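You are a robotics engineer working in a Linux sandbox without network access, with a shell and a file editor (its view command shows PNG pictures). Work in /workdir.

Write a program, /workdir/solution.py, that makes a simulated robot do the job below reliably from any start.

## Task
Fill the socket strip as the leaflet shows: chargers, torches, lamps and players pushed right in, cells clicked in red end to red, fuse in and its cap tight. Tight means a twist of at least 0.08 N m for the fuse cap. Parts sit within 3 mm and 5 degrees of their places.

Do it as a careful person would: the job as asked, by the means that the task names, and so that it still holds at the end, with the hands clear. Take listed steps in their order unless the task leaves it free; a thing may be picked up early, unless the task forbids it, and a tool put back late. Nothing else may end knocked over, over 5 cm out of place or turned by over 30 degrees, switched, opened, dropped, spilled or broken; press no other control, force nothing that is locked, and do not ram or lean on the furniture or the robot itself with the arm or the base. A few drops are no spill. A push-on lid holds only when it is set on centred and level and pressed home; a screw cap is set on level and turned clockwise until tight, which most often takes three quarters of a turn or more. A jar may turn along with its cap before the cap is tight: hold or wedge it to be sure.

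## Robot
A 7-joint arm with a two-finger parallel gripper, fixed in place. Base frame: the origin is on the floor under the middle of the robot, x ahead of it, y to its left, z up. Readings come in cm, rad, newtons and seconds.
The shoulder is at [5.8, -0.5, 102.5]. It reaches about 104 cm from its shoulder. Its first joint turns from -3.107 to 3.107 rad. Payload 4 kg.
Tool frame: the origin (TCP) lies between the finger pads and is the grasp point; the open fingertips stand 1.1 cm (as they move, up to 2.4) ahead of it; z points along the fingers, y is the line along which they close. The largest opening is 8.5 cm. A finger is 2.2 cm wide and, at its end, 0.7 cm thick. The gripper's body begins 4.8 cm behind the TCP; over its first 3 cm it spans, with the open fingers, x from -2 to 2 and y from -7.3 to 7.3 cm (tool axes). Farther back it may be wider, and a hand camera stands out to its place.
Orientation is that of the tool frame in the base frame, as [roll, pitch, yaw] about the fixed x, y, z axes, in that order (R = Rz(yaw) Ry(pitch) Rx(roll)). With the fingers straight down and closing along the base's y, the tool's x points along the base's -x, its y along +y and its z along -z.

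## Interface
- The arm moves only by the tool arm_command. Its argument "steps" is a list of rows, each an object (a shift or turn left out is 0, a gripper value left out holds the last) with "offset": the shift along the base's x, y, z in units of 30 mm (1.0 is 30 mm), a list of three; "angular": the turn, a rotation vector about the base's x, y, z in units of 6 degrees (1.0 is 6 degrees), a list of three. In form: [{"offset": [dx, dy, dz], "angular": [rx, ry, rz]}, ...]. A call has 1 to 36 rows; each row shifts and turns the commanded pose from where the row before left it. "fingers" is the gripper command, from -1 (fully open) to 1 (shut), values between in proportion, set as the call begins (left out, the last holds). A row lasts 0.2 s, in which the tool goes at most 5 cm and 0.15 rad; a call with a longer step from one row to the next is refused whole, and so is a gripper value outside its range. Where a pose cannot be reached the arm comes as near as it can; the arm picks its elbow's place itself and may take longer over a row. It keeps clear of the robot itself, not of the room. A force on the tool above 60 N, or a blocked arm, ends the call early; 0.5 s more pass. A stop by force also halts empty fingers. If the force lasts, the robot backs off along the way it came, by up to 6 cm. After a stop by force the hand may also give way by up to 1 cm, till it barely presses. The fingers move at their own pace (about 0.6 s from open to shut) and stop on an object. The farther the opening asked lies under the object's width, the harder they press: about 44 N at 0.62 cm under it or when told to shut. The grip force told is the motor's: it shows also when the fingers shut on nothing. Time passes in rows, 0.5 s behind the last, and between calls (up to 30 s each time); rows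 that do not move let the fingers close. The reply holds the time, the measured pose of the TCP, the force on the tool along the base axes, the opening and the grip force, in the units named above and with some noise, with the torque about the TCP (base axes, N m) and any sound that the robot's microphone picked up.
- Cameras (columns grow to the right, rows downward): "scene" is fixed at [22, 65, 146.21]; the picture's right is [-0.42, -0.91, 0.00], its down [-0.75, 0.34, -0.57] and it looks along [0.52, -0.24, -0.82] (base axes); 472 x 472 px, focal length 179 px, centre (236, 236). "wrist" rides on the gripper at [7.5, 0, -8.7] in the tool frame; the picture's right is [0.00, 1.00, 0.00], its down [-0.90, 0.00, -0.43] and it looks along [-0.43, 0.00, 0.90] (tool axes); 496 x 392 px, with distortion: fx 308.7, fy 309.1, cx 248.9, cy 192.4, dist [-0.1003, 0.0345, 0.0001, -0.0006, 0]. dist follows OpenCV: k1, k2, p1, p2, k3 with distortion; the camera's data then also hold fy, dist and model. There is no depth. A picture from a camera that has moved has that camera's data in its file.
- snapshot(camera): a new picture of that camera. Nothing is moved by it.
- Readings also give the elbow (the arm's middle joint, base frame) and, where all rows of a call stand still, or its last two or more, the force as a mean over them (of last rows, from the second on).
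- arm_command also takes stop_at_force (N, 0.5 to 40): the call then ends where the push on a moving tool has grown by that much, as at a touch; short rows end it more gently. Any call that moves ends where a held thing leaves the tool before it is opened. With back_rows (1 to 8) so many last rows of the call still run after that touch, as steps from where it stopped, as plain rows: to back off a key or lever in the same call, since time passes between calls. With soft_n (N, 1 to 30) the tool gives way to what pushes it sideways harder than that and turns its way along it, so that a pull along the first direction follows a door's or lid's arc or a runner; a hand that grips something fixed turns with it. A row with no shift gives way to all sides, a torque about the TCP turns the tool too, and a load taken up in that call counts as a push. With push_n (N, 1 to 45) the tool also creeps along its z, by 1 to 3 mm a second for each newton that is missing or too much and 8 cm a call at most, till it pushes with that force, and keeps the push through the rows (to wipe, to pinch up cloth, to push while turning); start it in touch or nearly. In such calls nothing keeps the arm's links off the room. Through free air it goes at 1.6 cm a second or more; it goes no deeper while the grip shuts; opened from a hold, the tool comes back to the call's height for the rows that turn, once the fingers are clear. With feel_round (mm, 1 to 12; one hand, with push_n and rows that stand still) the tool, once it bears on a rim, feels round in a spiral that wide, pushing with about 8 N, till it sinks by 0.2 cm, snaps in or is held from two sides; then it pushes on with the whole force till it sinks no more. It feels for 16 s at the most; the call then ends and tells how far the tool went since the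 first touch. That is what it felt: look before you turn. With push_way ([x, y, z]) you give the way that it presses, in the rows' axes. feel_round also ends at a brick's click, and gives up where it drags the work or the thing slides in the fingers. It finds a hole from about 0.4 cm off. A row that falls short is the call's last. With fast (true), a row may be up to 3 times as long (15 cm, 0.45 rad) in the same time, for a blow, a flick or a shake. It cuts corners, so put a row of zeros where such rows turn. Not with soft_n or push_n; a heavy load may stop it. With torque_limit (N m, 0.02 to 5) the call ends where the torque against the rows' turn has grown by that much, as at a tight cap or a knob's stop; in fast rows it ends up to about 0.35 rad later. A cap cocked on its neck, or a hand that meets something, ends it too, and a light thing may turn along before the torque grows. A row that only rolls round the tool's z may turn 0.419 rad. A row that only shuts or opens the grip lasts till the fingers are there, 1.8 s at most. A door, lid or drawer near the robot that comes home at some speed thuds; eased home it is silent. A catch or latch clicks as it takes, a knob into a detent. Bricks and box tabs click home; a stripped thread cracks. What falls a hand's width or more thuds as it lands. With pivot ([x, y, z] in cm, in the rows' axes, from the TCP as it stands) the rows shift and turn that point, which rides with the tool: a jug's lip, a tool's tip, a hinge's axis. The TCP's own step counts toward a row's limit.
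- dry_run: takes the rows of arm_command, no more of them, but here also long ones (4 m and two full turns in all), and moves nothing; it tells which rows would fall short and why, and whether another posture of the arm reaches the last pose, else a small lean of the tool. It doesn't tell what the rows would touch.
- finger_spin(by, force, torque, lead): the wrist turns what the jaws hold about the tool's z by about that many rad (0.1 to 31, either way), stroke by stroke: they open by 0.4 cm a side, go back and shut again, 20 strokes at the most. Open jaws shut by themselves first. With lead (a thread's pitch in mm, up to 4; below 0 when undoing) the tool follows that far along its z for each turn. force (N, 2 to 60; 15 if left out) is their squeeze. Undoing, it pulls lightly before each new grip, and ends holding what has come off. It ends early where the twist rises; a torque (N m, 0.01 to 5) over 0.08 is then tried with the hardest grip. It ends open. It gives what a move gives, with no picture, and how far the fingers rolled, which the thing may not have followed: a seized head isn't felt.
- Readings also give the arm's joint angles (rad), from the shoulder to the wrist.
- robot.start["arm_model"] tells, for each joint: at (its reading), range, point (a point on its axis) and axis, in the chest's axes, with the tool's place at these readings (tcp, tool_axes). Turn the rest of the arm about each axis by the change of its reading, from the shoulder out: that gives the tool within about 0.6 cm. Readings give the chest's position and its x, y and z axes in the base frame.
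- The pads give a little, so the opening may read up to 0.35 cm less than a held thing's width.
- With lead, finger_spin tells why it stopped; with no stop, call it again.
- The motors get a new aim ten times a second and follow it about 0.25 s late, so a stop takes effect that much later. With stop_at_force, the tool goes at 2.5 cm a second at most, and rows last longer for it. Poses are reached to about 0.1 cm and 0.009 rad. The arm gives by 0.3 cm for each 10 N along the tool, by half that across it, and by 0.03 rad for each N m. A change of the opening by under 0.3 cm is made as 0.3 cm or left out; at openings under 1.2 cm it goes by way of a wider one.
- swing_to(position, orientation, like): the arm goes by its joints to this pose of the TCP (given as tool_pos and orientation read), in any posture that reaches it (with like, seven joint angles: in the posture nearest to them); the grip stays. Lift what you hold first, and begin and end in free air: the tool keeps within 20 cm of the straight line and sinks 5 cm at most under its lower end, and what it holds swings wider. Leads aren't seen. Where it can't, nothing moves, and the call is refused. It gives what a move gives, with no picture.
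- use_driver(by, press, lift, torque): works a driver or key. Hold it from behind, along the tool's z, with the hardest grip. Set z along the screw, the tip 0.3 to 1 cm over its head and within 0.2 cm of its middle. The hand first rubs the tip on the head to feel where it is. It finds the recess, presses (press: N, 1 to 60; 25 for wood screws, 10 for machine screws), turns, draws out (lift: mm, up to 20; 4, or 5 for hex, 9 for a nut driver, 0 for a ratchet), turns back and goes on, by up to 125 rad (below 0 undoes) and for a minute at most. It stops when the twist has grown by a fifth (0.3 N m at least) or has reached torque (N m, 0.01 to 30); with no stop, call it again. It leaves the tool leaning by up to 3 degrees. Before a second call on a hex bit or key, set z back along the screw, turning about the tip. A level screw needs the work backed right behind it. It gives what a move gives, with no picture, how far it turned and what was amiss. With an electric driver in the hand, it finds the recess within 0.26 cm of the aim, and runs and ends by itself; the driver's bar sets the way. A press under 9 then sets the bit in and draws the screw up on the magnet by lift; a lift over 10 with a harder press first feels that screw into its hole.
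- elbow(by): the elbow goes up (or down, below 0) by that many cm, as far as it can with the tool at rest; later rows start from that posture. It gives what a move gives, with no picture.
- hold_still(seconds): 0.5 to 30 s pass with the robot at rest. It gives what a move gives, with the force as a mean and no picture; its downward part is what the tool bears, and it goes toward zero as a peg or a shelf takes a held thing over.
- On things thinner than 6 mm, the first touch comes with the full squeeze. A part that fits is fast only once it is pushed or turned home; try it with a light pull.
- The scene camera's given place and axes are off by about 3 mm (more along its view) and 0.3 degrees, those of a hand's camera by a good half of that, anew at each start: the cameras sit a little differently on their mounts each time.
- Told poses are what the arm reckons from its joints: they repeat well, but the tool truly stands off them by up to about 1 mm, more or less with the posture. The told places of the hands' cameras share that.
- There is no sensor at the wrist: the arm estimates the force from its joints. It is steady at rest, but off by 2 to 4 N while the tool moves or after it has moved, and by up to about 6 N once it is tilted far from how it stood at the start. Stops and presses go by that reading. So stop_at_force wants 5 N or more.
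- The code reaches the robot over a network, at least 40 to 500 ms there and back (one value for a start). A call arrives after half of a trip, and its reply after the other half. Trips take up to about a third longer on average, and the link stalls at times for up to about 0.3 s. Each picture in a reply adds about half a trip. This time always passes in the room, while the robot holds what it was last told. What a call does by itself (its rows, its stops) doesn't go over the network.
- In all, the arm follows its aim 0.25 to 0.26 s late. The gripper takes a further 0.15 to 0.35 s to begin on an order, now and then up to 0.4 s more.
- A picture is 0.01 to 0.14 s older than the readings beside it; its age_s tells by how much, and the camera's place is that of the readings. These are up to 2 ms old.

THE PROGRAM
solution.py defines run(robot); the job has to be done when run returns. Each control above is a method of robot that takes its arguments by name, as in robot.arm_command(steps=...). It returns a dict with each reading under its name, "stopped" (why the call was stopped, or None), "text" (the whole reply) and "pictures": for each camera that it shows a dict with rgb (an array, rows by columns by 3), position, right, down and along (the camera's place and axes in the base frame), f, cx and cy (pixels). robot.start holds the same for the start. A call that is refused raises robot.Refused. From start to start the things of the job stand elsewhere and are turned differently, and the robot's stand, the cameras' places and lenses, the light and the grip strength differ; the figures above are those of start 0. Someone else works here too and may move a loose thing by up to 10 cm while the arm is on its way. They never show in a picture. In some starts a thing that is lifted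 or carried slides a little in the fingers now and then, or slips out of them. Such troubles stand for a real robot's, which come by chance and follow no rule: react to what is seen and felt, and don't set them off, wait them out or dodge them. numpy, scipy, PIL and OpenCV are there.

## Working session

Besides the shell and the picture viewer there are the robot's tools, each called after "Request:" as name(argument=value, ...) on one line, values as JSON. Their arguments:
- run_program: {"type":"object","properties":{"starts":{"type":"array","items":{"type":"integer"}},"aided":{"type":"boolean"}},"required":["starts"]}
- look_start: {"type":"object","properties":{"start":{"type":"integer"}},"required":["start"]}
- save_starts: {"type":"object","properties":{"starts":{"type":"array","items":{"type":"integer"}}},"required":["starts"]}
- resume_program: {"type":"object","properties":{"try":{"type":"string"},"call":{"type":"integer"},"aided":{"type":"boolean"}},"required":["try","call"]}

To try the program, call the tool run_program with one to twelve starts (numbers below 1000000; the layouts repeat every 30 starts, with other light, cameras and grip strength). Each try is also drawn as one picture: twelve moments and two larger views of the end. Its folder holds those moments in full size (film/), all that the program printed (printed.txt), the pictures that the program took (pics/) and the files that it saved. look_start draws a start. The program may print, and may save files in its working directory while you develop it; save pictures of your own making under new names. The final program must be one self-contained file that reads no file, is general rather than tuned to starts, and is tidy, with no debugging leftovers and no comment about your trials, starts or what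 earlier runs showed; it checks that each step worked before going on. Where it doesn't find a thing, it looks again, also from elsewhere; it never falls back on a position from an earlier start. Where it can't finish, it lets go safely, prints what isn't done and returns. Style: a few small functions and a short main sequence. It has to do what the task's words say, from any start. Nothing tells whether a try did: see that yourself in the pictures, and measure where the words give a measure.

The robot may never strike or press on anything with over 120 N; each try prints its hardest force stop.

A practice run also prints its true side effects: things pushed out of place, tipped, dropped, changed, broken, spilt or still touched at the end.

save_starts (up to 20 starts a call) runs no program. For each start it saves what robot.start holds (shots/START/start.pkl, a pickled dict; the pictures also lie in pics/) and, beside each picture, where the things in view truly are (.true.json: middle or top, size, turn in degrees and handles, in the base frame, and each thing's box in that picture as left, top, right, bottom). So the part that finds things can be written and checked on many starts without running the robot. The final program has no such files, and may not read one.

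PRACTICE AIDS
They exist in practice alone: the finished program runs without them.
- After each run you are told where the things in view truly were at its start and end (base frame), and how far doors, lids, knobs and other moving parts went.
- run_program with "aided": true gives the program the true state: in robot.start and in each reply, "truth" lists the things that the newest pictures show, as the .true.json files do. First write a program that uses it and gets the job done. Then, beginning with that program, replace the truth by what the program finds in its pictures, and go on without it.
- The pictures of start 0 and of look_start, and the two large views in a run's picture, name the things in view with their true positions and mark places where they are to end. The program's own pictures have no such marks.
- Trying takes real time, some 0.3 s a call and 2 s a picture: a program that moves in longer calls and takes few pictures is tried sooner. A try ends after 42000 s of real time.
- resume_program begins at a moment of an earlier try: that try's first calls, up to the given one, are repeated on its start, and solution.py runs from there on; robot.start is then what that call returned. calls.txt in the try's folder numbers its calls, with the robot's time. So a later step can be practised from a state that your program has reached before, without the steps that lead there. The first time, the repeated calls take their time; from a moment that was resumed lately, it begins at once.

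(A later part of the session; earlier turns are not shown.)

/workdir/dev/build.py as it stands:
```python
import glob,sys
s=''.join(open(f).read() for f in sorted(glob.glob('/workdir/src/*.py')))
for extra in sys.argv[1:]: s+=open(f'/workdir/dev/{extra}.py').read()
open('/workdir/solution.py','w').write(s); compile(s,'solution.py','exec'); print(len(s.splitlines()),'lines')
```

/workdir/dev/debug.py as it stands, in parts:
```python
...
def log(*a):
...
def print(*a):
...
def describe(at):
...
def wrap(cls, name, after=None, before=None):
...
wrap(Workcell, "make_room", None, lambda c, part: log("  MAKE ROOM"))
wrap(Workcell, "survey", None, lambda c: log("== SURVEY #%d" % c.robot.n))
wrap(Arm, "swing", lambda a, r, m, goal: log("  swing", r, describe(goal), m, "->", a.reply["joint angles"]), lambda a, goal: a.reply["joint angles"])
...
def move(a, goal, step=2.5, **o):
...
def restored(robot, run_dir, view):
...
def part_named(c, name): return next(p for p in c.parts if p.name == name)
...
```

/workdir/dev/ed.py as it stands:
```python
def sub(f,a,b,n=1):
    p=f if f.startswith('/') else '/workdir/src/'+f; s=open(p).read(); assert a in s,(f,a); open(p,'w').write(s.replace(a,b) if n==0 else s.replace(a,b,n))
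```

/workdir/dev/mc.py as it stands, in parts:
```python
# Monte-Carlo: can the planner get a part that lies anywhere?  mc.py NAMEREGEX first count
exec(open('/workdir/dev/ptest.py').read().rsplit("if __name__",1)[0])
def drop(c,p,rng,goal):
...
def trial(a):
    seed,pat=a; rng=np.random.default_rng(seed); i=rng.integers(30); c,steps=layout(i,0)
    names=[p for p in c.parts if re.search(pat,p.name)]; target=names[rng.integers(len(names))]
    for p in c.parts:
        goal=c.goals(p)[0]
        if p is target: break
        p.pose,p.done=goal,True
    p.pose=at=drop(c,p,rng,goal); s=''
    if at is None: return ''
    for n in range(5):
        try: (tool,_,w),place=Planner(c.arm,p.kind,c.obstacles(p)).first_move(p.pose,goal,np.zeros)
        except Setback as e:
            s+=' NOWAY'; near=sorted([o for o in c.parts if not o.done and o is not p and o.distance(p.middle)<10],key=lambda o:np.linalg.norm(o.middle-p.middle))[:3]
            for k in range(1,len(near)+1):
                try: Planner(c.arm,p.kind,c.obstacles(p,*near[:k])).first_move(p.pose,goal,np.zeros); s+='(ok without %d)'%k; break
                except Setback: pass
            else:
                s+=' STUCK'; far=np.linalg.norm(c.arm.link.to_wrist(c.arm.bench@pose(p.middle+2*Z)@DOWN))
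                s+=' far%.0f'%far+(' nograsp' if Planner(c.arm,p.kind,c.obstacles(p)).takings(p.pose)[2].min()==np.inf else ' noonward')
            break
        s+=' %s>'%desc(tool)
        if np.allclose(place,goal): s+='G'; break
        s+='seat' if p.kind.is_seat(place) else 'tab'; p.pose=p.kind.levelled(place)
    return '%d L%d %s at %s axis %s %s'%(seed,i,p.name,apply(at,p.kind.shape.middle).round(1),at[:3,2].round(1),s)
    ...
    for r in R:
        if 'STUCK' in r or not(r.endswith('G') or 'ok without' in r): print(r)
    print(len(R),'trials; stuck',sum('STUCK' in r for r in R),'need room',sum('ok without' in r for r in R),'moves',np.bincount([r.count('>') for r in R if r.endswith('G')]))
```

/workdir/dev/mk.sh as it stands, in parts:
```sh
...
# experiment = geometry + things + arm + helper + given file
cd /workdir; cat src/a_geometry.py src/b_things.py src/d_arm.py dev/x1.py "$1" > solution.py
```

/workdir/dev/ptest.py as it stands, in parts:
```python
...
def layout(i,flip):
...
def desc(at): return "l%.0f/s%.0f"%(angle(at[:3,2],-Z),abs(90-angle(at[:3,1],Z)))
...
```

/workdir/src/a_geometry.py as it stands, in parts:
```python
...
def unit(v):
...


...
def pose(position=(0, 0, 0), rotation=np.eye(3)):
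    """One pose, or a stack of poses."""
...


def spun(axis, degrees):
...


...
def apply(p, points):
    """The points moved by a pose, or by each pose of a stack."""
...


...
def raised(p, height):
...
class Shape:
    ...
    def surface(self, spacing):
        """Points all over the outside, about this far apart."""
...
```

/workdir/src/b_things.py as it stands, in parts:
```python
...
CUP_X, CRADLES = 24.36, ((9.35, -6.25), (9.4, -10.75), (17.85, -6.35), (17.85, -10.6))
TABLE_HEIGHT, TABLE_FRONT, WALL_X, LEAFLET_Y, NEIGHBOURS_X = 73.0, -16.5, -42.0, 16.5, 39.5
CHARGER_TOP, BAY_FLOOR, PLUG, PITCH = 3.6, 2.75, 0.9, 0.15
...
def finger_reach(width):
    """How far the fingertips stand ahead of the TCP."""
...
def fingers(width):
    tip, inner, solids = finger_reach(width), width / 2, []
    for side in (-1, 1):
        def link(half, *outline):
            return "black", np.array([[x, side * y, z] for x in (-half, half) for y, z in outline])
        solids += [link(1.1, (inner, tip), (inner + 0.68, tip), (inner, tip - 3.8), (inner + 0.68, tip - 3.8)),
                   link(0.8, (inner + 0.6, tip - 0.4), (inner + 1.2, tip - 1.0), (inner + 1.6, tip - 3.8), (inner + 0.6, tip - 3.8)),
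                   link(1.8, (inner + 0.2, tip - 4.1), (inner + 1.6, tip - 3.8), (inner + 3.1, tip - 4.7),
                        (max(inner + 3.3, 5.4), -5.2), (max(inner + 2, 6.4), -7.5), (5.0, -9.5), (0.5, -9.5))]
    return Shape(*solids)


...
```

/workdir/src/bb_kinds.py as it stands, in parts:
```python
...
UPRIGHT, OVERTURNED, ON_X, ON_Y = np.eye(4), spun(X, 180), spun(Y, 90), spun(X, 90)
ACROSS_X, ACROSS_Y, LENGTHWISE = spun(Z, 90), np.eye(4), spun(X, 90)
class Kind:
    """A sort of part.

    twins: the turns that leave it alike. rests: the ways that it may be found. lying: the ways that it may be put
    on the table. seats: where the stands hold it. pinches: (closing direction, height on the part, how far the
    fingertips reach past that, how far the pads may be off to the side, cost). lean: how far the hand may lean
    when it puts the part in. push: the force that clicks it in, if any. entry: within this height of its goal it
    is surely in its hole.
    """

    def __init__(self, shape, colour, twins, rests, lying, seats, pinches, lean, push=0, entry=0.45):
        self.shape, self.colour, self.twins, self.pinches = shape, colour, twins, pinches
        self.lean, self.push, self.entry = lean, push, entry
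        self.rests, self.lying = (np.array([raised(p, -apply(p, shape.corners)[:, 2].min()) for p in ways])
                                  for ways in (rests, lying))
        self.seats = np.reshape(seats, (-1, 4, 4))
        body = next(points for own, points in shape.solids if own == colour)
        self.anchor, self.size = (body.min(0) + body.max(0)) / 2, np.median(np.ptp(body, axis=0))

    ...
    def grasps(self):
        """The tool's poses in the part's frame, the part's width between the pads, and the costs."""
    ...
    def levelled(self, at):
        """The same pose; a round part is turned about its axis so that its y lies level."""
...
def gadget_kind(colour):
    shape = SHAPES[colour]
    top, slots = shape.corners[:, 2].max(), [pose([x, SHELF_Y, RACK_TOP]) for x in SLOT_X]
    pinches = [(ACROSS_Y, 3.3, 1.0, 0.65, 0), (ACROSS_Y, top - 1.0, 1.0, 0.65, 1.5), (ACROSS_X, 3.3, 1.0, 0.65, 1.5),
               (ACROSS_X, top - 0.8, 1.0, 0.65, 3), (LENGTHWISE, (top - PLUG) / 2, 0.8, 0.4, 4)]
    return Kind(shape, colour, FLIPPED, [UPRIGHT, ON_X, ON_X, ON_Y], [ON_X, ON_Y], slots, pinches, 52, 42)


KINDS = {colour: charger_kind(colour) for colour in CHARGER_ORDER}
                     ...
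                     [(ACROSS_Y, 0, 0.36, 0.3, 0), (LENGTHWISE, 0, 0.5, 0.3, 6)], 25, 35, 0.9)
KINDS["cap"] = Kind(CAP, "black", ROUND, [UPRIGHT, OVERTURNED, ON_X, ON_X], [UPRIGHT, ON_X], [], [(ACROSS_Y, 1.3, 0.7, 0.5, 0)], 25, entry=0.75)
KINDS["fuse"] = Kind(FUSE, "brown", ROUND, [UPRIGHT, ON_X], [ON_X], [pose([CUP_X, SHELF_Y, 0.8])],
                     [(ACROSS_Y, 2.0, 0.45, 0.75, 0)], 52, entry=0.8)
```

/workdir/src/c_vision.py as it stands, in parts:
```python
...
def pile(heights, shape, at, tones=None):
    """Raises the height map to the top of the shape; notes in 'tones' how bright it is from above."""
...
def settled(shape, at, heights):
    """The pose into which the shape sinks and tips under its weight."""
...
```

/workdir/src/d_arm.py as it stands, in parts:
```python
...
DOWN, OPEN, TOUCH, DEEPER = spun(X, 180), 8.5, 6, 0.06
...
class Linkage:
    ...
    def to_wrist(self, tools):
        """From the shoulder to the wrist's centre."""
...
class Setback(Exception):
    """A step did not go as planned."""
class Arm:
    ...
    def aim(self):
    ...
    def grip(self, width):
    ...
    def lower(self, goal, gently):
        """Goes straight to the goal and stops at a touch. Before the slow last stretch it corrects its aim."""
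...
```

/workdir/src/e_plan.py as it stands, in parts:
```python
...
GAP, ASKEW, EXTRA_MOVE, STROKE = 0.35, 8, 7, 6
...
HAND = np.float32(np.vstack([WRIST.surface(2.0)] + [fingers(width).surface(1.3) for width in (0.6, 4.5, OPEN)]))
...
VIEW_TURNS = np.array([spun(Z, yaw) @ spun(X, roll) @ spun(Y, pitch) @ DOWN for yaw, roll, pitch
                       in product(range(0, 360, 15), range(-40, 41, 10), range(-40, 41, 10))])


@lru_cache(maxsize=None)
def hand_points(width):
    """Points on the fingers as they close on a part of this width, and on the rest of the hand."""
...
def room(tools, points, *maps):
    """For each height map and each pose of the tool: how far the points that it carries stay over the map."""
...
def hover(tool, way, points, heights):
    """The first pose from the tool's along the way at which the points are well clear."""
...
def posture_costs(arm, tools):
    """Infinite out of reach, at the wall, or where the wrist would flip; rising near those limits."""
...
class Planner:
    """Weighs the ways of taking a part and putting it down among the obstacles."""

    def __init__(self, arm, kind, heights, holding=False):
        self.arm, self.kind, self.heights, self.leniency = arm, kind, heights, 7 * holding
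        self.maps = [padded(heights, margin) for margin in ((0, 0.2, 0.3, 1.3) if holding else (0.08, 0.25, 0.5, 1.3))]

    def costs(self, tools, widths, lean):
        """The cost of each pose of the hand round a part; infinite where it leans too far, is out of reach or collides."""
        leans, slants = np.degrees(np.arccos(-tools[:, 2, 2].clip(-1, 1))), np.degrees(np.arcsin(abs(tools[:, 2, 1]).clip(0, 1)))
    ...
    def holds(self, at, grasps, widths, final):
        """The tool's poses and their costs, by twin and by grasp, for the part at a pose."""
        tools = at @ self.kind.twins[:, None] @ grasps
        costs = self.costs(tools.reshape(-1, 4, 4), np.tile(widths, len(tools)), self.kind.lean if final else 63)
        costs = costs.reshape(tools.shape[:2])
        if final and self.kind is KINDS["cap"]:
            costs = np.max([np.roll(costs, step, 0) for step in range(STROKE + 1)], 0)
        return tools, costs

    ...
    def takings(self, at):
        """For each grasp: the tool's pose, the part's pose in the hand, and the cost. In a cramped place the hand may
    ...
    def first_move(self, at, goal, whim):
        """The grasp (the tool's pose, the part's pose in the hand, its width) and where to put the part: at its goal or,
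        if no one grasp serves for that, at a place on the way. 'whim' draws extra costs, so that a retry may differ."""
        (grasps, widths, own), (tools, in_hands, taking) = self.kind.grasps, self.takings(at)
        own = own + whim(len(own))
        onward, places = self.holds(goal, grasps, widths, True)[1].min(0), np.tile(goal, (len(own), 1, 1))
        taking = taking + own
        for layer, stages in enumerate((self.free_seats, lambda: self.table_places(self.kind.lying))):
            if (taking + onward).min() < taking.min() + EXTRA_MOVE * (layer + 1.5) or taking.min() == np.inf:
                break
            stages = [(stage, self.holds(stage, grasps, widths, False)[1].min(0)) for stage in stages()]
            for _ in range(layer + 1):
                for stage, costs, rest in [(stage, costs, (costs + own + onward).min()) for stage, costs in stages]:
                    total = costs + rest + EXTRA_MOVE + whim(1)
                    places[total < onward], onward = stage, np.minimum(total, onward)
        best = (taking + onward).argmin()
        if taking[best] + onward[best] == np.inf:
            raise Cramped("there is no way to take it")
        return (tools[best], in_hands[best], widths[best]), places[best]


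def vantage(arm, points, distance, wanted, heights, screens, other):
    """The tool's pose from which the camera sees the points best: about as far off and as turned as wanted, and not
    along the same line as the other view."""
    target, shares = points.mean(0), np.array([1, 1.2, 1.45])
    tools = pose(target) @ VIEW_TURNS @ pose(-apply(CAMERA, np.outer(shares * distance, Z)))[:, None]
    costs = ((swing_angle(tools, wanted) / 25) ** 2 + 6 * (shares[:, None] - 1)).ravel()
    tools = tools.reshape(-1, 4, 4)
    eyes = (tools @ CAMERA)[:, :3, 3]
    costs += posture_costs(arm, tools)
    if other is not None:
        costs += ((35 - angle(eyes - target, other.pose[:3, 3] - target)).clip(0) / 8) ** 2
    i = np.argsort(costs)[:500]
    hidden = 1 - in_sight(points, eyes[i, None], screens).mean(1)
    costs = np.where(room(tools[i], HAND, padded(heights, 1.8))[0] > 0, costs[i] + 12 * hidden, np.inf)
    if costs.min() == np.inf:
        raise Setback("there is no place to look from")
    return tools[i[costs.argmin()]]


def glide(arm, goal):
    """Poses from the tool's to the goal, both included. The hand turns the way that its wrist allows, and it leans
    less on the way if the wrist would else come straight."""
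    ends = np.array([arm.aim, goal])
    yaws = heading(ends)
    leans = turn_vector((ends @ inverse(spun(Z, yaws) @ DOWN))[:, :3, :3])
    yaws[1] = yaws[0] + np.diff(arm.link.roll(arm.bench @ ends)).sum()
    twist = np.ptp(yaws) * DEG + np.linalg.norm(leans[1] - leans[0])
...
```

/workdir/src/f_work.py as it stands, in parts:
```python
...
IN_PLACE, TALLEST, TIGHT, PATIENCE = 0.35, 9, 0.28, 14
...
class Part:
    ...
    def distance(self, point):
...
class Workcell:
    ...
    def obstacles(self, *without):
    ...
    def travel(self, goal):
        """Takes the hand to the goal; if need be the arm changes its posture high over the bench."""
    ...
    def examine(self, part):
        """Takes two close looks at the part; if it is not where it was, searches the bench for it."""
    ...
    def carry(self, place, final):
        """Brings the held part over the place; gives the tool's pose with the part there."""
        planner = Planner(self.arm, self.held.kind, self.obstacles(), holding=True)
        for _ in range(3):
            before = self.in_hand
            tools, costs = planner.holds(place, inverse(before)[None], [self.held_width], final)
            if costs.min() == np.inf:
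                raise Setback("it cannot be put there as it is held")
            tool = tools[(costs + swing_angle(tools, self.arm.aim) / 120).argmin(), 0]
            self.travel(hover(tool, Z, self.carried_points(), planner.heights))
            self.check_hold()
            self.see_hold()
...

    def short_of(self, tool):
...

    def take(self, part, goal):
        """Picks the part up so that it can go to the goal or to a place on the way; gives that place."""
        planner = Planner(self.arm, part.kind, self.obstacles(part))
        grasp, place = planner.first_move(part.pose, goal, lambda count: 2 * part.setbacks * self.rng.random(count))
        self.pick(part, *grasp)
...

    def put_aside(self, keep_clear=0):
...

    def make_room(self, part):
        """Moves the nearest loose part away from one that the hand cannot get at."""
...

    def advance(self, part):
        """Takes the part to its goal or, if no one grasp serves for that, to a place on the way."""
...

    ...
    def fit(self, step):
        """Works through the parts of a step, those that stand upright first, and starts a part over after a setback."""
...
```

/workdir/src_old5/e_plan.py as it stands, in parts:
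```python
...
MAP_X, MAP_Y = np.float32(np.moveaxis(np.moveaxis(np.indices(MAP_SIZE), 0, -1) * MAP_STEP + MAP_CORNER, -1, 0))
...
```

View /workdir/pics/a.png

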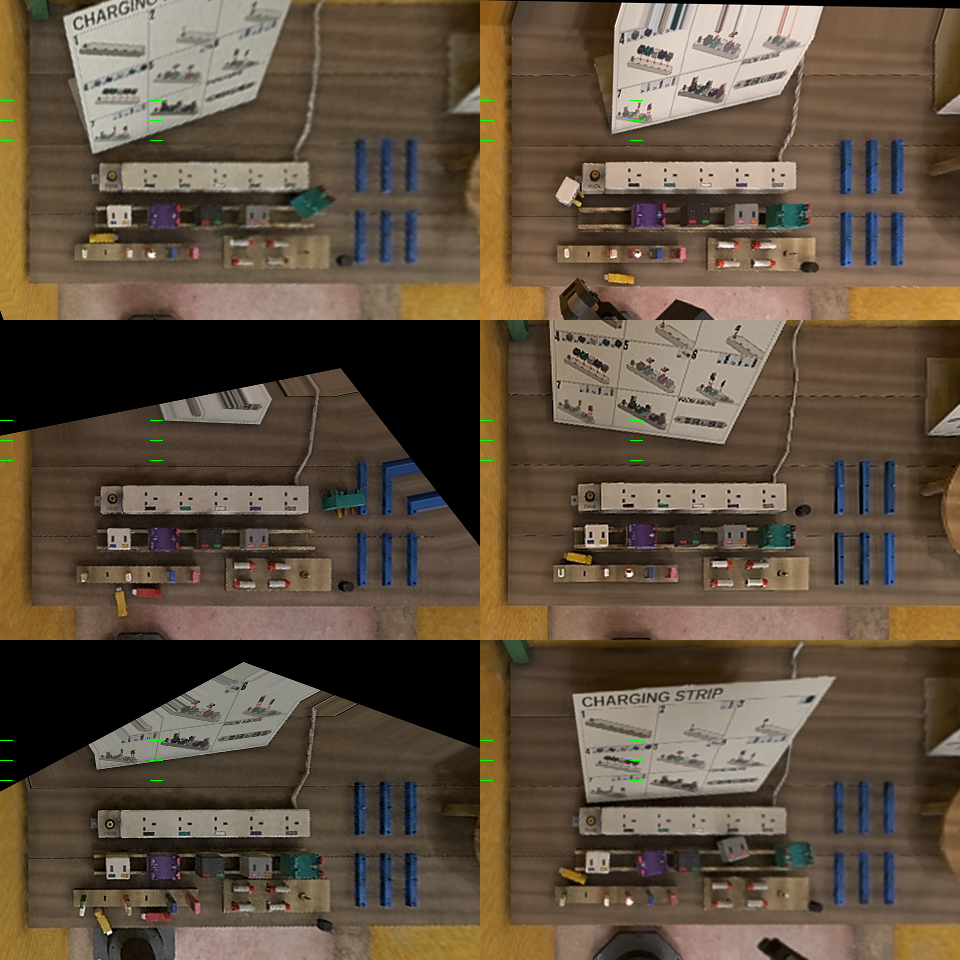

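```bash
cd /workdir
cat > /tmp/e3.py <<'EOF'
import sys,re; sys.path.insert(0,'/workdir/dev')
from ed import sub
sub('bb_kinds.py','''    is surely in its hole.
    """

    def __init__(self, shape, colour, twins, rests, lying, seats, pinches, lean, push=0, entry=0.45):''','''    is surely in its hole. drop: how far it may fall into its goal.
    """

    def __init__(self, shape, colour, twins, rests, lying, seats, pinches, lean, push=0, entry=0.45, drop=0):''')
sub('bb_kinds.py','self.lean, self.push, self.entry = lean, push, entry','self.lean, self.push, self.entry, self.drop = lean, push, entry, drop')
sub('bb_kinds.py','(ACROSS_X, top - 0.8, 1.0, 0.65, 3), (LENGTHWISE, (top - PLUG) / 2, 0.8, 0.4, 4)]','(ACROSS_X, top - 0.8, 1.0, 0.65, 3), (LENGTHWISE, (top - PLUG) / 2, 0.8, 0.4, 4), (ACROSS_Y, 1.0, 1.0, 0.65, 5)]')
sub('bb_kinds.py','[(ACROSS_Y, 2.0, 0.45, 0.75, 0)], 52, entry=0.8)','[(ACROSS_Y, 2.0, 0.45, 0.75, 0), (ACROSS_Y, 2.0, 0.2, 1.0, 3), (ACROSS_Y, 0.5, 0.2, 0.75, 4),\n                      (LENGTHWISE, 1.25, 0.2, 0.75, 6)], 52, drop=0.55)')
sub('bb_kinds.py','[UPRIGHT, ON_X], [], [(ACROSS_Y, 1.3','[UPRIGHT, ON_X, OVERTURNED], [],\n                    [(ACROSS_Y, 1.3')
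sub('e_plan.py','tools = at @ self.kind.twins[:, None] @ grasps','tools = raised(at, final * self.kind.drop) @ self.kind.twins[:, None] @ grasps')
sub('e_plan.py','''        return (tools[best], in_hands[best], widths[best]), places[best]
''','''        return (tools[best], in_hands[best], widths[best]), places[best]

    def can_take(self, at):
        return self.takings(at)[2].min() < np.inf

    def shove(self, at, whim):
        """The first and last pose of the shut fingers in a stroke that slides the part, best to where it can be taken."""
        shape, options = self.kind.shape, []
        body, middle = np.float32(apply(at, shape.surface(0.3))), apply(at, shape.middle)
        beside, ground = Planner(self.arm, self.kind, pile(self.heights.copy(), shape, at)), cv2.erode(self.heights, np.ones((5, 5)))
        for way in spun(Z, np.arange(0, 360, 45))[:, :3, 0]:
            gaps = np.array(list(product((1.3, 2.2), (0, -0.45, 0.45))))
            tips = middle + ((body - middle) @ way).min() * way + gaps @ [-way, np.cross(Z, way)]
            starts = (pose(tips)[:, None] @ SHOVES).reshape(-1, 4, 4)
            costs = beside.costs(starts, np.full(len(starts), SHUT), 50) + np.repeat(abs(gaps).sum(1) * 2, len(SHOVES))
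            for length in range(2, 36, 2):
                starts, costs, slide = starts[costs < np.inf], costs[costs < np.inf], pose(way * length)
                if not len(starts) or room(slide[None], body, ground)[0, 0] < -0.2 or middle[1] + way[1] * length < TABLE_FRONT + 2:
                    break
                costs = np.maximum(costs, self.costs(slide @ starts, np.full(len(starts), SHUT), 50))
                start, free = starts[costs.argmin()], costs.min() < np.inf and self.can_take(slide @ at)
                options.append((costs.min() + length / 3 + 25 * (not free) + whim(1)[0], start, pose(way * (length + 1)) @ start))
                if free:
                    break
        cost, *stroke = min(options, key=lambda option: option[0], default=[np.inf])
        if cost == np.inf:
            raise Setback("there is no way to get at it")
        return stroke
''')
sub('e_plan.py','''                       in product(range(0, 360, 15), range(-40, 41, 10), range(-40, 41, 10))])
''','''                       in product(range(0, 360, 15), range(-40, 41, 10), range(-40, 41, 10))])
SHUT, SHOVES = -2 * GAP, VIEW_TURNS.reshape(24, -1, 4, 4)[::3].reshape(-1, 4, 4) @ pose(-Z * finger_reach(0))
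SHOVES[:, 2, 3] += abs(SHOVES[:, 2, :2]) @ [1.1, 0.7] - 0.15
''')
s=open('/workdir/src/f_work.py').read()
a=s.index('    def make_room(self, part):'); b=s.index('    def advance(self, part):')
s=s[:a]+'''    def shove(self, part):
        """Slides the part along with the shut fingers."""
        start, end = Planner(self.arm, part.kind, self.obstacles(part)).shove(part.pose, self.whim(part))
        self.travel(hover(start, Z, HAND, self.obstacles()))
        self.arm.grip(0)
        if self.arm.lower(start, 1.0) or self.short_of(start) < 0.25:
            self.arm.move(end, 0.5, stop_at_force=2 * TOUCH)
            back = pose(unit((start - end)[:3, 3]))
            part.pose = back @ pose((self.arm.tool - start)[:3, 3]) @ part.pose
            self.arm.move(back @ self.arm.aim, 0.5)
        self.arm.move(hover(self.arm.aim, Z, HAND, self.obstacles()), 1.0)
        self.arm.grip(OPEN)

    def make_room(self, part):
        """For a part that the hand cannot get at: moves the nearest loose part away, or if that is no help, shoves it."""
        near = [other for other in self.parts if not other.done and other is not part and other.distance(part.middle) < 10]
        part.setbacks += 1
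        if not near or not Planner(self.arm, part.kind, self.obstacles(part, *near)).can_take(part.pose):
            return self.shove(part)
        other = min(near, key=lambda other: other.distance(part.middle))
        self.examine(other)
        self.take(other, other.pose)
        self.put_aside(np.float32(np.hypot(MAP_X - part.middle[0], MAP_Y - part.middle[1]) < 8) * TALLEST)

'''+s[b:]
open('/workdir/src/f_work.py','w').write(s)
sub('f_work.py','''    def take(self, part, goal):''','''    def whim(self, part):
        """Draws extra costs for the planner, larger with each setback, so that a retry may differ."""
        return lambda count: 2 * part.setbacks * self.rng.random(count)

    def take(self, part, goal):''')
sub('f_work.py','''        planner = Planner(self.arm, part.kind, self.obstacles(part))
        grasp, place = planner.first_move(part.pose, goal, lambda count: 2 * part.setbacks * self.rng.random(count))''','''        grasp, place = Planner(self.arm, part.kind, self.obstacles(part)).first_move(part.pose, goal, self.whim(part))''')
sub('e_plan.py',""" 'whim' draws extra costs, so that a retry may differ.""","")
s=open('/workdir/dev/mc.py').read()
a=s.index('    for n in range(5):\n        try: (tool'); b=s.index("        s+=' %s>'%desc(tool)")
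s=s[:a]+'''    for n in range(9):
        try: (tool,_,w),place=Planner(c.arm,p.kind,c.obstacles(p)).first_move(p.pose,goal,np.zeros)
        except Setback as e:
            near=sorted([o for o in c.parts if not o.done and o is not p and o.distance(p.middle)<10],key=lambda o:np.linalg.norm(o.middle-p.middle)); p.setbacks+=1
            if near and Planner(c.arm,p.kind,c.obstacles(p,*near)).can_take(p.pose): near[0].pose=None; s+=' ROOM'; continue
            why='noonward' if Planner(c.arm,p.kind,c.obstacles(p)).can_take(p.pose) else 'nograsp'; t0=time.process_time()
            try: a,b=Planner(c.arm,p.kind,c.obstacles(p)).shove(p.pose,c.whim(p))
            except Setback:
                s+=' STUCK %s far%.0f'%(why,np.linalg.norm(c.arm.link.to_wrist(c.arm.bench@pose(p.middle+2*Z)@DOWN))); break
            d=(b-a)[:3,3]; s+=' SHOVE(%s %.0f,%.0f %.0fs)'%(why[:3],*d[:2],time.process_time()-t0); p.pose=pose(d-unit(d))@p.pose
            for _ in range(3): p.pose=settled(p.kind.shape,p.pose,c.ground(p))
            p.pose=p.kind.levelled(p.pose); continue
'''+s[b:]
s=s.replace("""        if 'STUCK' in r or not(r.endswith('G') or 'ok without' in r): print(r)""","""        if not r.endswith('G') or len(sys.argv)>4 and 'SHOVE' in r: print(r[:200])""").replace("""'stuck',sum('STUCK' in r for r in R),""","").replace("""'trials; stuck',sum('STUCK' in r for r in R),'need room',sum('ok without' in r for r in R)""","""'trials; failed',sum(not r.endswith('G') for r in R),'room',sum('ROOM' in r for r in R),'shoved',sum('SHOVE' in r for r in R)""")
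open('/workdir/dev/mc.py','w').write(s)
EOF
python /tmp/e3.py && python -c "
exec(open('/workdir/dev/lib.py').read())
for k in ('fuse','cap','cell','red','green','blue','black'): print(k,len(KINDS[k].grasps[0]))
" && time python dev/mc.py "torch|lamp|player" 0 80 v; time timeout 500 python dev/mc.py "^fuse$" 0 24 v
```

```text
fuse 2562
cap 648
cell 1290
red 3582
green 2956
blue 3870
black 1296
1 L14 pink player at [19.4  4.3  1.3] axis [0.9 0.4 0. ]  SHOVE(nog 3,0 1s) l0/s0>tab l50/s0>G
9 L12 yellow torch at [-3.7 15.1  0.8] axis [1.  0.  0.1]  STUCK nograsp far77
21 L9 orange lamp at [14.5  4.1  0.6] axis [ 1.  -0.1  0. ]  SHOVE(nog 11,0 1s) l0/s0>tab l40/s0>G
26 L25 green lamp at [-9.1 14.9  0.6] axis [-1.  -0.1  0. ]  STUCK nograsp far72
28 L19 yellow torch at [7.3 4.9 0.8] axis [ 1.  -0.2  0.1]  SHOVE(nog 25,0 1s) l11/s5>tab l40/s0>seat l10/s0>G
29 L28 blue player at [-3.8  1.   1.7] axis [1. 0. 0.]  SHOVE(nog 29,0 1s) l10/s0>tab l60/s0>seat l10/s0>G
37 L4 orange lamp at [-13.9  -4.4   0.8] axis [-0.9  0.3  0.1]  SHOVE(nog 15,0 1s) l3/s0>tab l40/s0>G
49 L1 green lamp at [-8.8 14.6  0.6] axis [0.9 0.3 0. ]  STUCK nograsp far71
57 L1 orange lamp at [27.1 14.8  0.6] axis [-0.8  0.6  0. ]  SHOVE(nog -2,-2 0s) STUCK nograsp far78
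80 trials; failed 4 room 0 shoved 6 moves [ 0 18 46 12]
0 L25 fuse at [-17.1  13.3   0.3] axis [-1.  -0.3  0. ]  STUCK nograsp far72
1 L14 fuse at [-19.    4.7   0.3] axis [-0.4  0.9 -0. ]  STUCK nograsp far64
9 L12 fuse at [ 19.6 -12.5   0.9] axis [-0.5  0.8  0.5]  SHOVE(nog -3,0 2s) ROOM l35/s0>G
17 L22 fuse at [-4.   4.5  0.3] axis [ 0.5  0.9 -0. ]  STUCK nograsp far57
24 trials; failed 3 room 3 shoved 1 moves [ 0  7 14]
real	1m23.408s
user	2m42.498s
sys	0m0.839s

real	1m47.934s
user	3m32.276s
sys	0m0.836s
```

```bash
cd /workdir && cat > /tmp/t.py <<'EOF'
sys_argv=None
exec(open('/workdir/dev/mc.py').read().rsplit("if __name__",1)[0])
c,steps=layout(22,0); p=c.parts[0]; p.pose=at=p.kind.levelled(pose([-4,4.5,.3])@spun(Z,60)@ON_X@pose(-p.kind.shape.middle))
for holding in (False,True):
  P=Planner(c.arm,p.kind,c.obstacles(p),holding)
  for y in (4.05,4.25,4.5,4.95):
    st=pose([-6.5,y,.3])@SHOVES; pts=hand_points(SHUT)
    r0=room(st,pts[0],P.maps[0])[0]; r1=room(st,pts[1],P.maps[2])[0]; pc=posture_costs(c.arm,st)
    print(holding,y,(r0>=0).sum(),((r0>=0)&(r1>=0)).sum(),((r0>=0)&(r1>=0)&(pc<np.inf)).sum(),r1[r0>=0].round(1))
EOF
python /tmp/t.py
```

```text
False 4.05 41 0 0 [-3.3 -3.  -2.9 -2.7 -2.7 -2.8 -3.3 -3.7 -4.2 -3.4 -2.9 -3.  -3.  -3.8 -5.3 -5.5 -3.5 -3.1 -3.4 -4.9 -3.6 -3.4 -4.2 -3.7 -3.3 -2.3 -2.9 -2.9 -2.9 -2.9 -4.9 -3.9 -3.
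 -3.1 -3.  -3.6 -5.  -3.6 -3.1 -3.5 -5.5]
False 4.25 70 0 0 [-3.4 -3.7 -4.1 -3.3 -3.  -3.8 -4.5 -5.1 -4.9 -3.4 -3.9 -2.8 -3.7 -2.4 -3.3 -2.  -3.6 -1.8 -3.6 -3.4 -2.2 -3.9 -3.7 -3.2 -4.2 -3.8 -4.9 -4.6 -5.5 -4.6 -3.3 -4.5 -3.3
 -4.6 -4.1 -3.7 -3.4 -5.4 -4.5 -3.8 -2.9 -3.1 -3.2 -4.6 -4.9 -3.8 -4.2 -3.2 -3.7 -3.9 -2.2 -3.4 -3.6 -1.8 -3.6 -2.  -3.5 -2.4 -3.7 -2.8 -4.  -3.4 -5.  -4.6 -3.4 -4.4
 -3.4 -3.1 -4.4 -5.5]
False 4.5 114 0 0 [-3.7 -3.5 -3.3 -3.3 -3.2 -3.3 -3.6 -4.1 -4.5 -3.2 -3.4 -3.5 -3.4 -3.8 -3.5 -3.4 -3.  -3.5 -4.4 -5.2 -4.9 -3.1 -4.  -3.8 -1.7 -3.8 -3.4 -1.3 -3.8 -3.3 -0.9 -3.8 -3.6
 -0.7 -3.6 -3.4 -0.9 -3.9 -3.7 -2.8 -4.3 -4.2 -3.7 -5.1 -4.9 -4.6 -5.1 -4.1 -3.4 -3.5 -3.3 -3.2 -3.3 -3.  -4.  -3.2 -3.9 -4.1 -4.5 -4.1 -3.6 -3.3 -3.3 -3.3 -3.3 -3.5
 -4.7 -4.3 -3.5 -3.  -3.4 -3.5 -3.8 -3.4 -3.5 -3.3 -4.6 -4.9 -5.1 -3.7 -4.2 -4.3 -2.8 -3.7 -3.9 -0.9 -3.4 -3.6 -0.7 -3.6 -3.8 -0.9 -3.5 -3.7 -1.3 -3.5 -3.8 -1.7 -4.
 -4.2 -2.9 -5.  -5.2 -4.1 -4.2 -3.2 -3.  -3.3 -3.3 -3.3 -3.5 -3.4 -4.4 -5.4]
False 4.95 108 0 0 [-3.8 -3.7 -3.5 -3.8 -3.8 -3.6 -3.9 -4.2 -4.7 -5.3 -3.5 -3.7 -4.1 -3.8 -3.8 -3.1 -3.7 -3.4 -4.3 -4.2 -5.  -5.  -3.2 -4.  -1.7 -3.8 -1.1 -3.8 -0.8 -3.8 -2.1 -3.9 -3.6
 -2.7 -4.2 -3.9 -3.4 -4.6 -4.3 -4.1 -5.3 -5.1 -4.9 -5.2 -4.2 -3.7 -3.8 -3.7 -3.3 -3.7 -3.3 -3.7 -4.4 -4.7 -4.7 -4.2 -3.9 -3.6 -3.8 -3.8 -3.5 -3.7 -4.9 -5.1 -4.3 -4.3
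 -3.4 -3.7 -3.3 -3.7 -3.8 -4.1 -3.7 -3.5 -5.5 -4.9 -5.1 -5.3 -4.1 -4.3 -4.6 -3.5 -3.9 -4.2 -2.7 -3.6 -3.9 -2.1 -3.8 -0.8 -3.7 -1.1 -3.8 -1.7 -4.2 -3.1 -5.2 -4.6 -4.7
 -3.7 -3.3 -3.7 -3.3 -3.7 -3.8 -3.7 -4.1 -5.2]
True 4.05 117 0 0 [-3.1 -2.5 -2.4 -2.5 -2.1 -2.5 -2.9 -3.5 -4.  -3.2 -3.5 -3.1 -2.7 -2.8 -3.  -2.3 -2.9 -2.7 -3.5 -4.1 -4.9 -4.7 -3.2 -2.6 -3.7 -2.6 -1.7 -3.2 -2.2 -1.3 -3.1 -1.8 -1.
 -3.4 -1.6 -0.8 -3.4 -3.2 -2.  -1.  -3.5 -3.  -1.3 -4.  -3.6 -1.7 -4.7 -4.4 -2.5 -5.1 -4.1 -2.9 -2.9 -2.2 -3.1 -2.7 -3.1 -4.1 -3.  -3.5 -3.2 -4.  -3.5 -2.8 -2.  -2.3
 -2.4 -2.4 -2.5 -4.7 -5.1 -4.2 -3.3 -2.7 -2.9 -2.2 -3.  -2.8 -2.7 -2.9 -2.5 -4.4 -4.7 -1.7 -3.6 -4.  -1.3 -3.  -3.5 -1.  -2.  -3.2 -0.8 -1.6 -3.4 -1.  -1.8 -3.3 -1.3
 -2.2 -3.1 -1.7 -2.6 -3.8 -2.5 -3.2 -4.8 -3.1 -4.4 -3.1 -2.6 -3.2 -2.4 -2.9 -2.9 -3.8 -5.1]
True 4.25 126 0 0 [-2.2 -3.3 -3.9 -3.5 -3.1 -3.1 -3.1 -3.  -3.1 -3.4 -3.9 -4.3 -2.4 -2.8 -3.  -3.2 -3.1 -2.8 -2.1 -2.8 -2.5 -3.4 -3.4 -4.2 -4.8 -4.7 -2.9 -3.1 -1.5 -3.2 -1.1 -3.1 -0.7
 -3.3 -0.5 -3.4 -3.2 -0.7 -3.7 -3.5 -2.6 -4.1 -4.  -3.5 -4.9 -4.7 -4.4 -5.1 -3.9 -3.1 -2.9 -2.9 -3.1 -3.  -2.2 -3.1 -2.8 -2.1 -3.1 -2.6 -3.7 -2.9 -3.9 -4.3 -3.9 -3.4
 -3.1 -3.1 -3.1 -3.1 -3.  -4.5 -3.9 -2.4 -4.7 -4.8 -4.1 -3.3 -3.4 -2.5 -2.8 -2.1 -3.3 -3.1 -3.2 -3.  -2.8 -2.9 -4.4 -4.7 -4.9 -3.5 -4.  -4.1 -2.6 -3.5 -3.7 -0.7 -3.2
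 -3.4 -0.5 -3.4 -0.7 -3.1 -1.1 -3.3 -1.5 -3.8 -2.7 -4.8 -4.  -3.  -3.9 -2.6 -3.  -2.3 -2.8 -3.1 -2.1 -3.1 -3.1 -2.9 -2.9 -3.1 -4.2 -5.1]
True 4.5 132 0 0 [-3.4 -2.9 -2.8 -2.9 -3.  -3.  -3.3 -3.8 -4.3 -3.4 -2.4 -2.6 -2.9 -3.2 -3.6 -2.5 -3.1 -2.7 -3.3 -3.2 -4.  -4.1 -4.8 -4.8 -4.8 -4.7 -2.9 -3.7 -3.1 -1.5 -3.4 -3.2 -1.1
 -3.3 -3.1 -0.7 -3.6 -2.9 -0.5 -3.4 -3.1 -0.7 -3.7 -3.5 -1.1 -4.1 -4.  -3.2 -4.9 -4.7 -4.2 -4.9 -5.1 -3.9 -3.  -3.2 -3.1 -3.  -3.1 -2.8 -3.5 -3.  -3.5 -5.  -3.7 -3.4
 -4.3 -3.8 -3.3 -2.5 -2.8 -3.1 -2.8 -2.9 -4.5 -4.6 -4.9 -4.1 -4.1 -3.3 -3.3 -2.7 -3.1 -3.5 -2.4 -3.6 -3.2 -2.9 -2.7 -2.6 -4.2 -4.7 -4.9 -3.2 -4.  -4.1 -1.1 -3.5 -3.7
 -0.7 -3.1 -3.4 -0.5 -2.9 -3.6 -0.7 -3.1 -3.5 -1.1 -3.1 -3.2 -1.5 -3.7 -3.8 -2.7 -4.7 -5.  -3.4 -5.  -3.7 -3.  -3.6 -2.8 -3.1 -3.1 -3.1 -3.5 -3.2 -2.9 -3.9 -5.1 -5.2]
True 4.95 133 0 0 [-3.3 -3.3 -3.3 -3.3 -3.3 -3.3 -3.6 -4.  -4.5 -4.3 -5.  -3.6 -3.3 -3.5 -3.9 -3.6 -3.  -2.9 -3.5 -3.2 -4.  -4.  -4.8 -4.6 -5.  -4.7 -2.7 -3.9 -3.4 -1.3 -3.6 -3.4 -0.9
 -3.9 -3.3 -0.6 -3.9 -3.5 -0.4 -3.7 -3.4 -2.3 -4.  -3.7 -3.1 -4.4 -4.1 -3.9 -5.1 -4.9 -4.7 -5.  -4.9 -3.9 -3.5 -3.5 -3.6 -3.  -3.9 -3.5 -2.9 -3.5 -3.1 -4.  -3.4 -4.1
 -4.3 -4.8 -3.7 -4.4 -3.9 -3.5 -3.2 -3.4 -3.4 -3.3 -3.1 -4.7 -4.8 -4.7 -3.8 -4.  -3.2 -3.5 -2.8 -3.5 -3.6 -3.9 -3.5 -3.3 -3.5 -4.9 -4.7 -4.9 -5.1 -3.9 -4.1 -4.4 -3.1
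 -3.7 -4.  -2.3 -3.4 -3.7 -0.8 -3.5 -3.9 -0.6 -3.5 -3.8 -0.9 -3.5 -3.6 -1.3 -3.8 -4.1 -2.7 -5.  -5.2 -4.3 -4.2 -3.4 -4.1 -3.1 -3.5 -3.  -3.5 -3.  -3.4 -3.5 -3.9 -4.9
 -5. ]
```

```bash
cd /workdir && python - <<'EOF'
import sys,re; sys.path.insert(0,'/workdir/dev')
from ed import sub
sub('b_things.py','link(1.8, (inner + 0.2','link(1.6, (inner + 0.2')
sub('e_plan.py','product((1.3, 2.2), (0, -0.45, 0.45))','product((1.3, 2.2), np.arange(-0.9, 1, 0.3))')
sub('e_plan.py','''beside, ground = Planner(self.arm, self.kind, pile(self.heights.copy(), shape, at)), cv2.erode(self.heights, np.ones((5, 5)))''','''beside = Planner(self.arm, self.kind, pile(self.heights.copy(), shape, at), bold=True)
        alone, ground = Planner(self.arm, self.kind, self.heights, bold=True), cv2.erode(self.heights, np.ones((5, 5)))''')
sub('e_plan.py','costs = np.maximum(costs, self.costs(slide @','costs = np.maximum(costs, alone.costs(slide @')
sub('e_plan.py','holding','bold',0); sub('f_work.py','holding=True','bold=True',0)
sub('e_plan.py','''among the obstacles."""''','''among the obstacles; a bold one makes do with less room."""''')
EOF
time timeout 550 python dev/mc.py "^fuse$" 0 70
```

```text
0 L25 fuse at [-17.1  13.3   0.3] axis [-1.  -0.3  0. ]  STUCK nograsp far72
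1 L14 fuse at [-19.    4.7   0.3] axis [-0.4  0.9 -0. ]  SHOVE(nog 5,0 2s) STUCK nograsp far63
17 L22 fuse at [-4.   4.5  0.3] axis [ 0.5  0.9 -0. ]  STUCK nograsp far57
27 L0 fuse at [-12.7   4.5   0.3] axis [-0.7 -0.7 -0. ]  STUCK nograsp far69
30 L3 fuse at [-3.3  3.3  0.6] axis [ 0.8 -0.6  0.2]  SHOVE(nog -3,0 4s) SHOVE(nog -3,0 1s) STUCK nograsp far60
41 L19 fuse at [2.4 4.9 0.3] axis [ 0.9  0.4 -0. ]  STUCK nograsp far68
42 L2 fuse at [-12.7   3.7   0.3] axis [-0.9 -0.3 -0. ]  SHOVE(nog 3,0 1s) STUCK nograsp far61
46 L15 fuse at [-14.6  14.2   0.3] axis [-1.  0. -0.]  STUCK nograsp far61
48 L3 fuse at [ 3.1 -2.6  1.7] axis [-0.  0. -1.]  ROOM ROOM ROOM ROOM SHOVE(noo -2,2 4s) SHOVE(noo 3,0 2s) SHOVE(noo -3,0 2s) SHOVE(noo 3,0 2s) SHOVE(noo 3,0 2s)
56 L11 fuse at [3.4 3.5 0.6] axis [-0.6  0.8 -0.2]  SHOVE(nog 5,0 6s) SHOVE(nog 3,0 6s) SHOVE(nog -3,0 6s) SHOVE(nog 7,0 6s) SHOVE(nog -9,0 6s) SHOVE(nog 3,0 6s) SHOVE(nog 3,0 6s) SHOVE(nog 7,0 6s) ST
57 L1 fuse at [13.1 -3.6  0.3] axis [ 1.  -0.2 -0. ]  STUCK nograsp far57
61 L12 fuse at [-2.7  5.5  0.3] axis [ 0.9  0.5 -0. ]  SHOVE(nog 3,0 2s) SHOVE(nog 3,0 1s) SHOVE(nog 3,0 1s) STUCK nograsp far68
62 L13 fuse at [-23.3   1.3   1.7] axis [ 0.  0. -1.]  ROOM SHOVE(noo 3,0 2s) SHOVE(noo 3,0 2s) ROOM SHOVE(noo -3,0 2s) SHOVE(noo 3,0 2s) SHOVE(noo 3,0 3s) SHOVE(noo -3,0 3s) SHOVE(noo 3,0 3s)
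67 L23 fuse at [-4.  -0.7  0.8] axis [ 0.9 -0.4  0. ]  STUCK nograsp far57
70 trials; failed 14 room 7 shoved 10 moves [ 0 17 39]
real	8m16.253s
user	16m14.403s
sys	0m4.969s
```

```bash
cd /workdir && time python dev/mc.py "cell" 0 80;  sed -i 's/73.0, -16.5, -42.0, 16.5, 39.5/73.0, -16.5, -42.0, 23.0, 39.5/' src/b_things.py; time python dev/mc.py "cell" 0 80; python dev/mc.py "torch|lamp|player" 0 80; sed -i 's/73.0, -16.5, -42.0, 23.0, 39.5/73.0, -16.5, -42.0, 16.5, 39.5/' src/b_things.py
```

```text
16 L16 cell 3 at [15.2 15.1  0.7] axis [-0.7 -0.7  0. ]  STUCK nograsp far75
32 L26 cell 1 at [ 5.9 14.4  0.7] axis [1.  0.3 0. ]  STUCK nograsp far72
37 L4 cell 3 at [15.  15.5  0.7] axis [0.7 0.7 0. ]  STUCK nograsp far71
44 L20 cell 1 at [-4.  15.5  0.7] axis [0.5 0.9 0. ]  STUCK nograsp far78
54 L9 cell 1 at [-9.9 15.5  0.7] axis [ 1.   0.2 -0. ]  SHOVE(nog 3,0 2s) SHOVE(nog 5,0 1s) SHOVE(nog 3,0 1s) STUCK nograsp far73
55 L28 cell 4 at [ 9.8 13.8  0.7] axis [-1.  0.  0.]  STUCK nograsp far78
65 L5 cell 1 at [-3.1  5.5  2.4] axis [-0. -0.  1.]  SHOVE(noo 3,0 2s) SHOVE(noo -3,0 1s) SHOVE(noo -11,0 2s) SHOVE(noo -3,0 2s) SHOVE(noo 3,0 1s) SHOVE(noo -3,0 2s) SHOVE(noo -3,0 1s) SHOVE(noo -3,0 
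69 L1 cell 3 at [ 9.5 15.4  0.7] axis [-0.4 -0.9  0. ]  STUCK nograsp far74
75 L19 cell 1 at [11.4 -4.1  1.3] axis [ 0.9 -0.4  0.1]  SHOVE(nog -9,0 5s) SHOVE(nog 5,0 6s) SHOVE(nog -5,0 3s) SHOVE(nog -7,0 4s) SHOVE(nog -3,0 3s) SHOVE(nog -3,0 3s) SHOVE(nog 3,0 3s) SHOVE(nog 3,
80 trials; failed 9 room 0 shoved 11 moves [ 0 59 12]
44 L20 cell 1 at [-4.  15.5  0.7] axis [0.5 0.9 0. ]  SHOVE(nog -3,0 3s) SHOVE(nog 3,0 4s) SHOVE(nog -5,0 3s) SHOVE(nog -5,0 4s) SHOVE(nog -7,0 4s) SHOVE(nog 3,0 4s) SHOVE(nog -3,0 4s) SHOVE(nog 7,0 3
55 L28 cell 4 at [ 9.8 13.8  0.7] axis [-1.  0.  0.]  STUCK nograsp far78
65 L5 cell 1 at [-3.1  5.5  2.4] axis [-0. -0.  1.]  SHOVE(noo 3,0 2s) SHOVE(noo -3,0 1s) SHOVE(noo -11,0 2s) SHOVE(noo -3,0 2s) SHOVE(noo 3,0 1s) SHOVE(noo -3,0 2s) SHOVE(noo -3,0 1s) SHOVE(noo -3,0 
75 L19 cell 1 at [11.4 -4.1  1.3] axis [ 0.9 -0.4  0.1]  SHOVE(nog -9,0 5s) SHOVE(nog 5,0 6s) SHOVE(nog -5,0 3s) SHOVE(nog -7,0 4s) SHOVE(nog -3,0 3s) SHOVE(nog -3,0 3s) SHOVE(nog 3,0 3s) SHOVE(nog 3,
80 trials; failed 4 room 0 shoved 11 moves [ 0 62 14]
9 L12 yellow torch at [-3.7 15.1  0.8] axis [1.  0.  0.1]  SHOVE(nog 2,-2 1s) STUCK nograsp far76
26 L25 green lamp at [-9.1 14.9  0.6] axis [-1.  -0.1  0. ]  SHOVE(nog -3,0 1s) SHOVE(nog -3,0 1s) SHOVE(nog 3,0 1s) SHOVE(nog -7,0 1s) SHOVE(nog 5,0 1s) SHOVE(nog 3,0 1s) SHOVE(nog -3,0 1s) SHOVE(nog
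49 L1 green lamp at [-8.8 14.6  0.6] axis [0.9 0.3 0. ]  SHOVE(nog -3,0 1s) SHOVE(nog -5,0 1s) SHOVE(nog -3,0 1s) SHOVE(nog 3,0 1s) SHOVE(nog 5,0 1s) SHOVE(nog -7,0 1s) SHOVE(nog -3,0 1s) SHOVE(nog 7,
80 trials; failed 3 room 0 shoved 9 moves [ 0 18 47 12]
real	2m43.741s
user	5m15.530s
sys	0m3.384s

real	2m58.392s
user	5m45.018s
sys	0m3.699s
```

```bash
cd /workdir
cat > dev/x.py <<'EOF'
def run(robot):
    c, steps = restored(robot, "023_start2", 19); a = c.arm
    try:
        c.travel(pose([10, -14.0, 4.6], a.aim[:3, :3])); a.move(raised(a.aim, -1.3), .5, stop_at_force=6); a.grip(3); a.move(pose([1.5,0,0]) @ a.aim); a.grip(0); a.move(pose([-3, 0, -.8]) @ a.aim); a.move(raised(a.aim, 6)); a.grip(OPEN)
        c.held.pose = None; c.held = None
        c.fit(steps[0])
        p = part_named(c, "yellow torch"); c.examine(p); old = Planner.can_take; x0 = p.middle[0]
        Planner.can_take = lambda s, at: at[0, 3] > x0 + 10
        c.shove(p); Planner.can_take = old; log("expected", p.middle); c.examine(p)
    except Exception: log(traceback.format_exc())
EOF
python - <<'EOF'
import sys,re; sys.path.insert(0,'/workdir/dev')
from ed import sub
sub('/workdir/dev/debug.py','wrap(Workcell, "survey"','wrap(Planner, "shove", lambda p, r, m, *a: log("  SHOVE", describe(r[0]), "by", (r[1] - r[0])[:3, 3], "%.1fs" % STATE["cpu"]))\nwrap(Workcell, "survey"')
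EOF
python dev/build.py debug x
```

```text
1725 lines
```

Request:
resume_program(try="023_start2", call=47, aided=true)

```text
start 2: the program ran to its end; ended at 264 s after 72 calls; force stops 0; side effects: none; picture: runs/026_start2/film.png
truly, at the start (base frame, cm): black usb charger middle [41.6, -44.7, 76.7], turned -135.0 degrees; red usb torch middle [43.7, -24.8, 73.8], turned -118.0 degrees; green usb lamp middle [55.9, -18.4, 77.7], turned -135.0 degrees; teal cell charger middle [27.0, -59.3, 76.9], turned -135.0 degrees; rechargeable cell middle [30.6, -46.9, 74.9], turned -135.0 degrees; rechargeable cell middle [27.4, -43.6, 74.9], turned 45.0 degrees; white usb charger middle [63.0, -27.4, 75.4], turned 110.0 degrees; blue usb player middle [41.7, -32.5, 76.9], turned -135.0 degrees; yellow usb torch middle [54.4, -25.3, 73.8], turned -126.0 degrees; purple cell charger middle [49.0, -37.3, 76.9], turned -135.0 degrees; rechargeable cell middle [24.5, -52.7, 74.9], turned 45.0 degrees; rechargeable cell middle [21.5, -49.8, 74.9], turned -135.0 degrees; grey usb charger middle [34.2, -52.0, 76.7], turned -135.0 degrees; pink usb player middle [38.2, -36.1, 76.9], turned -135.0 degrees; orange usb lamp middle [48.8, -25.4, 77.7], turned -135.0 degrees; fuse cap middle [24.8, -74.2, 74.1], turned -90.0 degrees
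truly, at the end (base frame, cm): black usb charger middle [41.6, -44.7, 76.7], turned -135.0 degrees; red usb torch middle [43.7, -24.8, 73.8], turned -118.0 degrees; green usb lamp middle [55.9, -18.4, 77.7], turned -135.0 degrees; teal cell charger middle [27.0, -59.3, 76.9], turned -135.0 degrees; rechargeable cell middle [30.6, -46.9, 74.9], turned -135.0 degrees; rechargeable cell middle [27.4, -43.6, 74.9], turned 45.0 degrees; white usb charger middle [63.0, -27.4, 75.4], turned 110.0 degrees; blue usb player middle [41.7, -32.5, 76.9], turned -135.0 degrees; yellow usb torch middle [47.9, -30.6, 73.8], turned -136.0 degrees; purple cell charger middle [49.0, -37.3, 76.9], turned -135.0 degrees; rechargeable cell middle [24.5, -52.7, 74.9], turned 45.0 degrees; rechargeable cell middle [21.5, -49.8, 74.9], turned -135.0 degrees; grey usb charger middle [34.2, -52.0, 76.7], turned -135.0 degrees; pink usb player middle [38.2, -36.1, 76.9], turned -135.0 degrees; orange usb lamp middle [48.8, -25.4, 77.7], turned -135.0 degrees; fuse cap middle [24.8, -74.2, 74.1], turned -90.0 degrees
```

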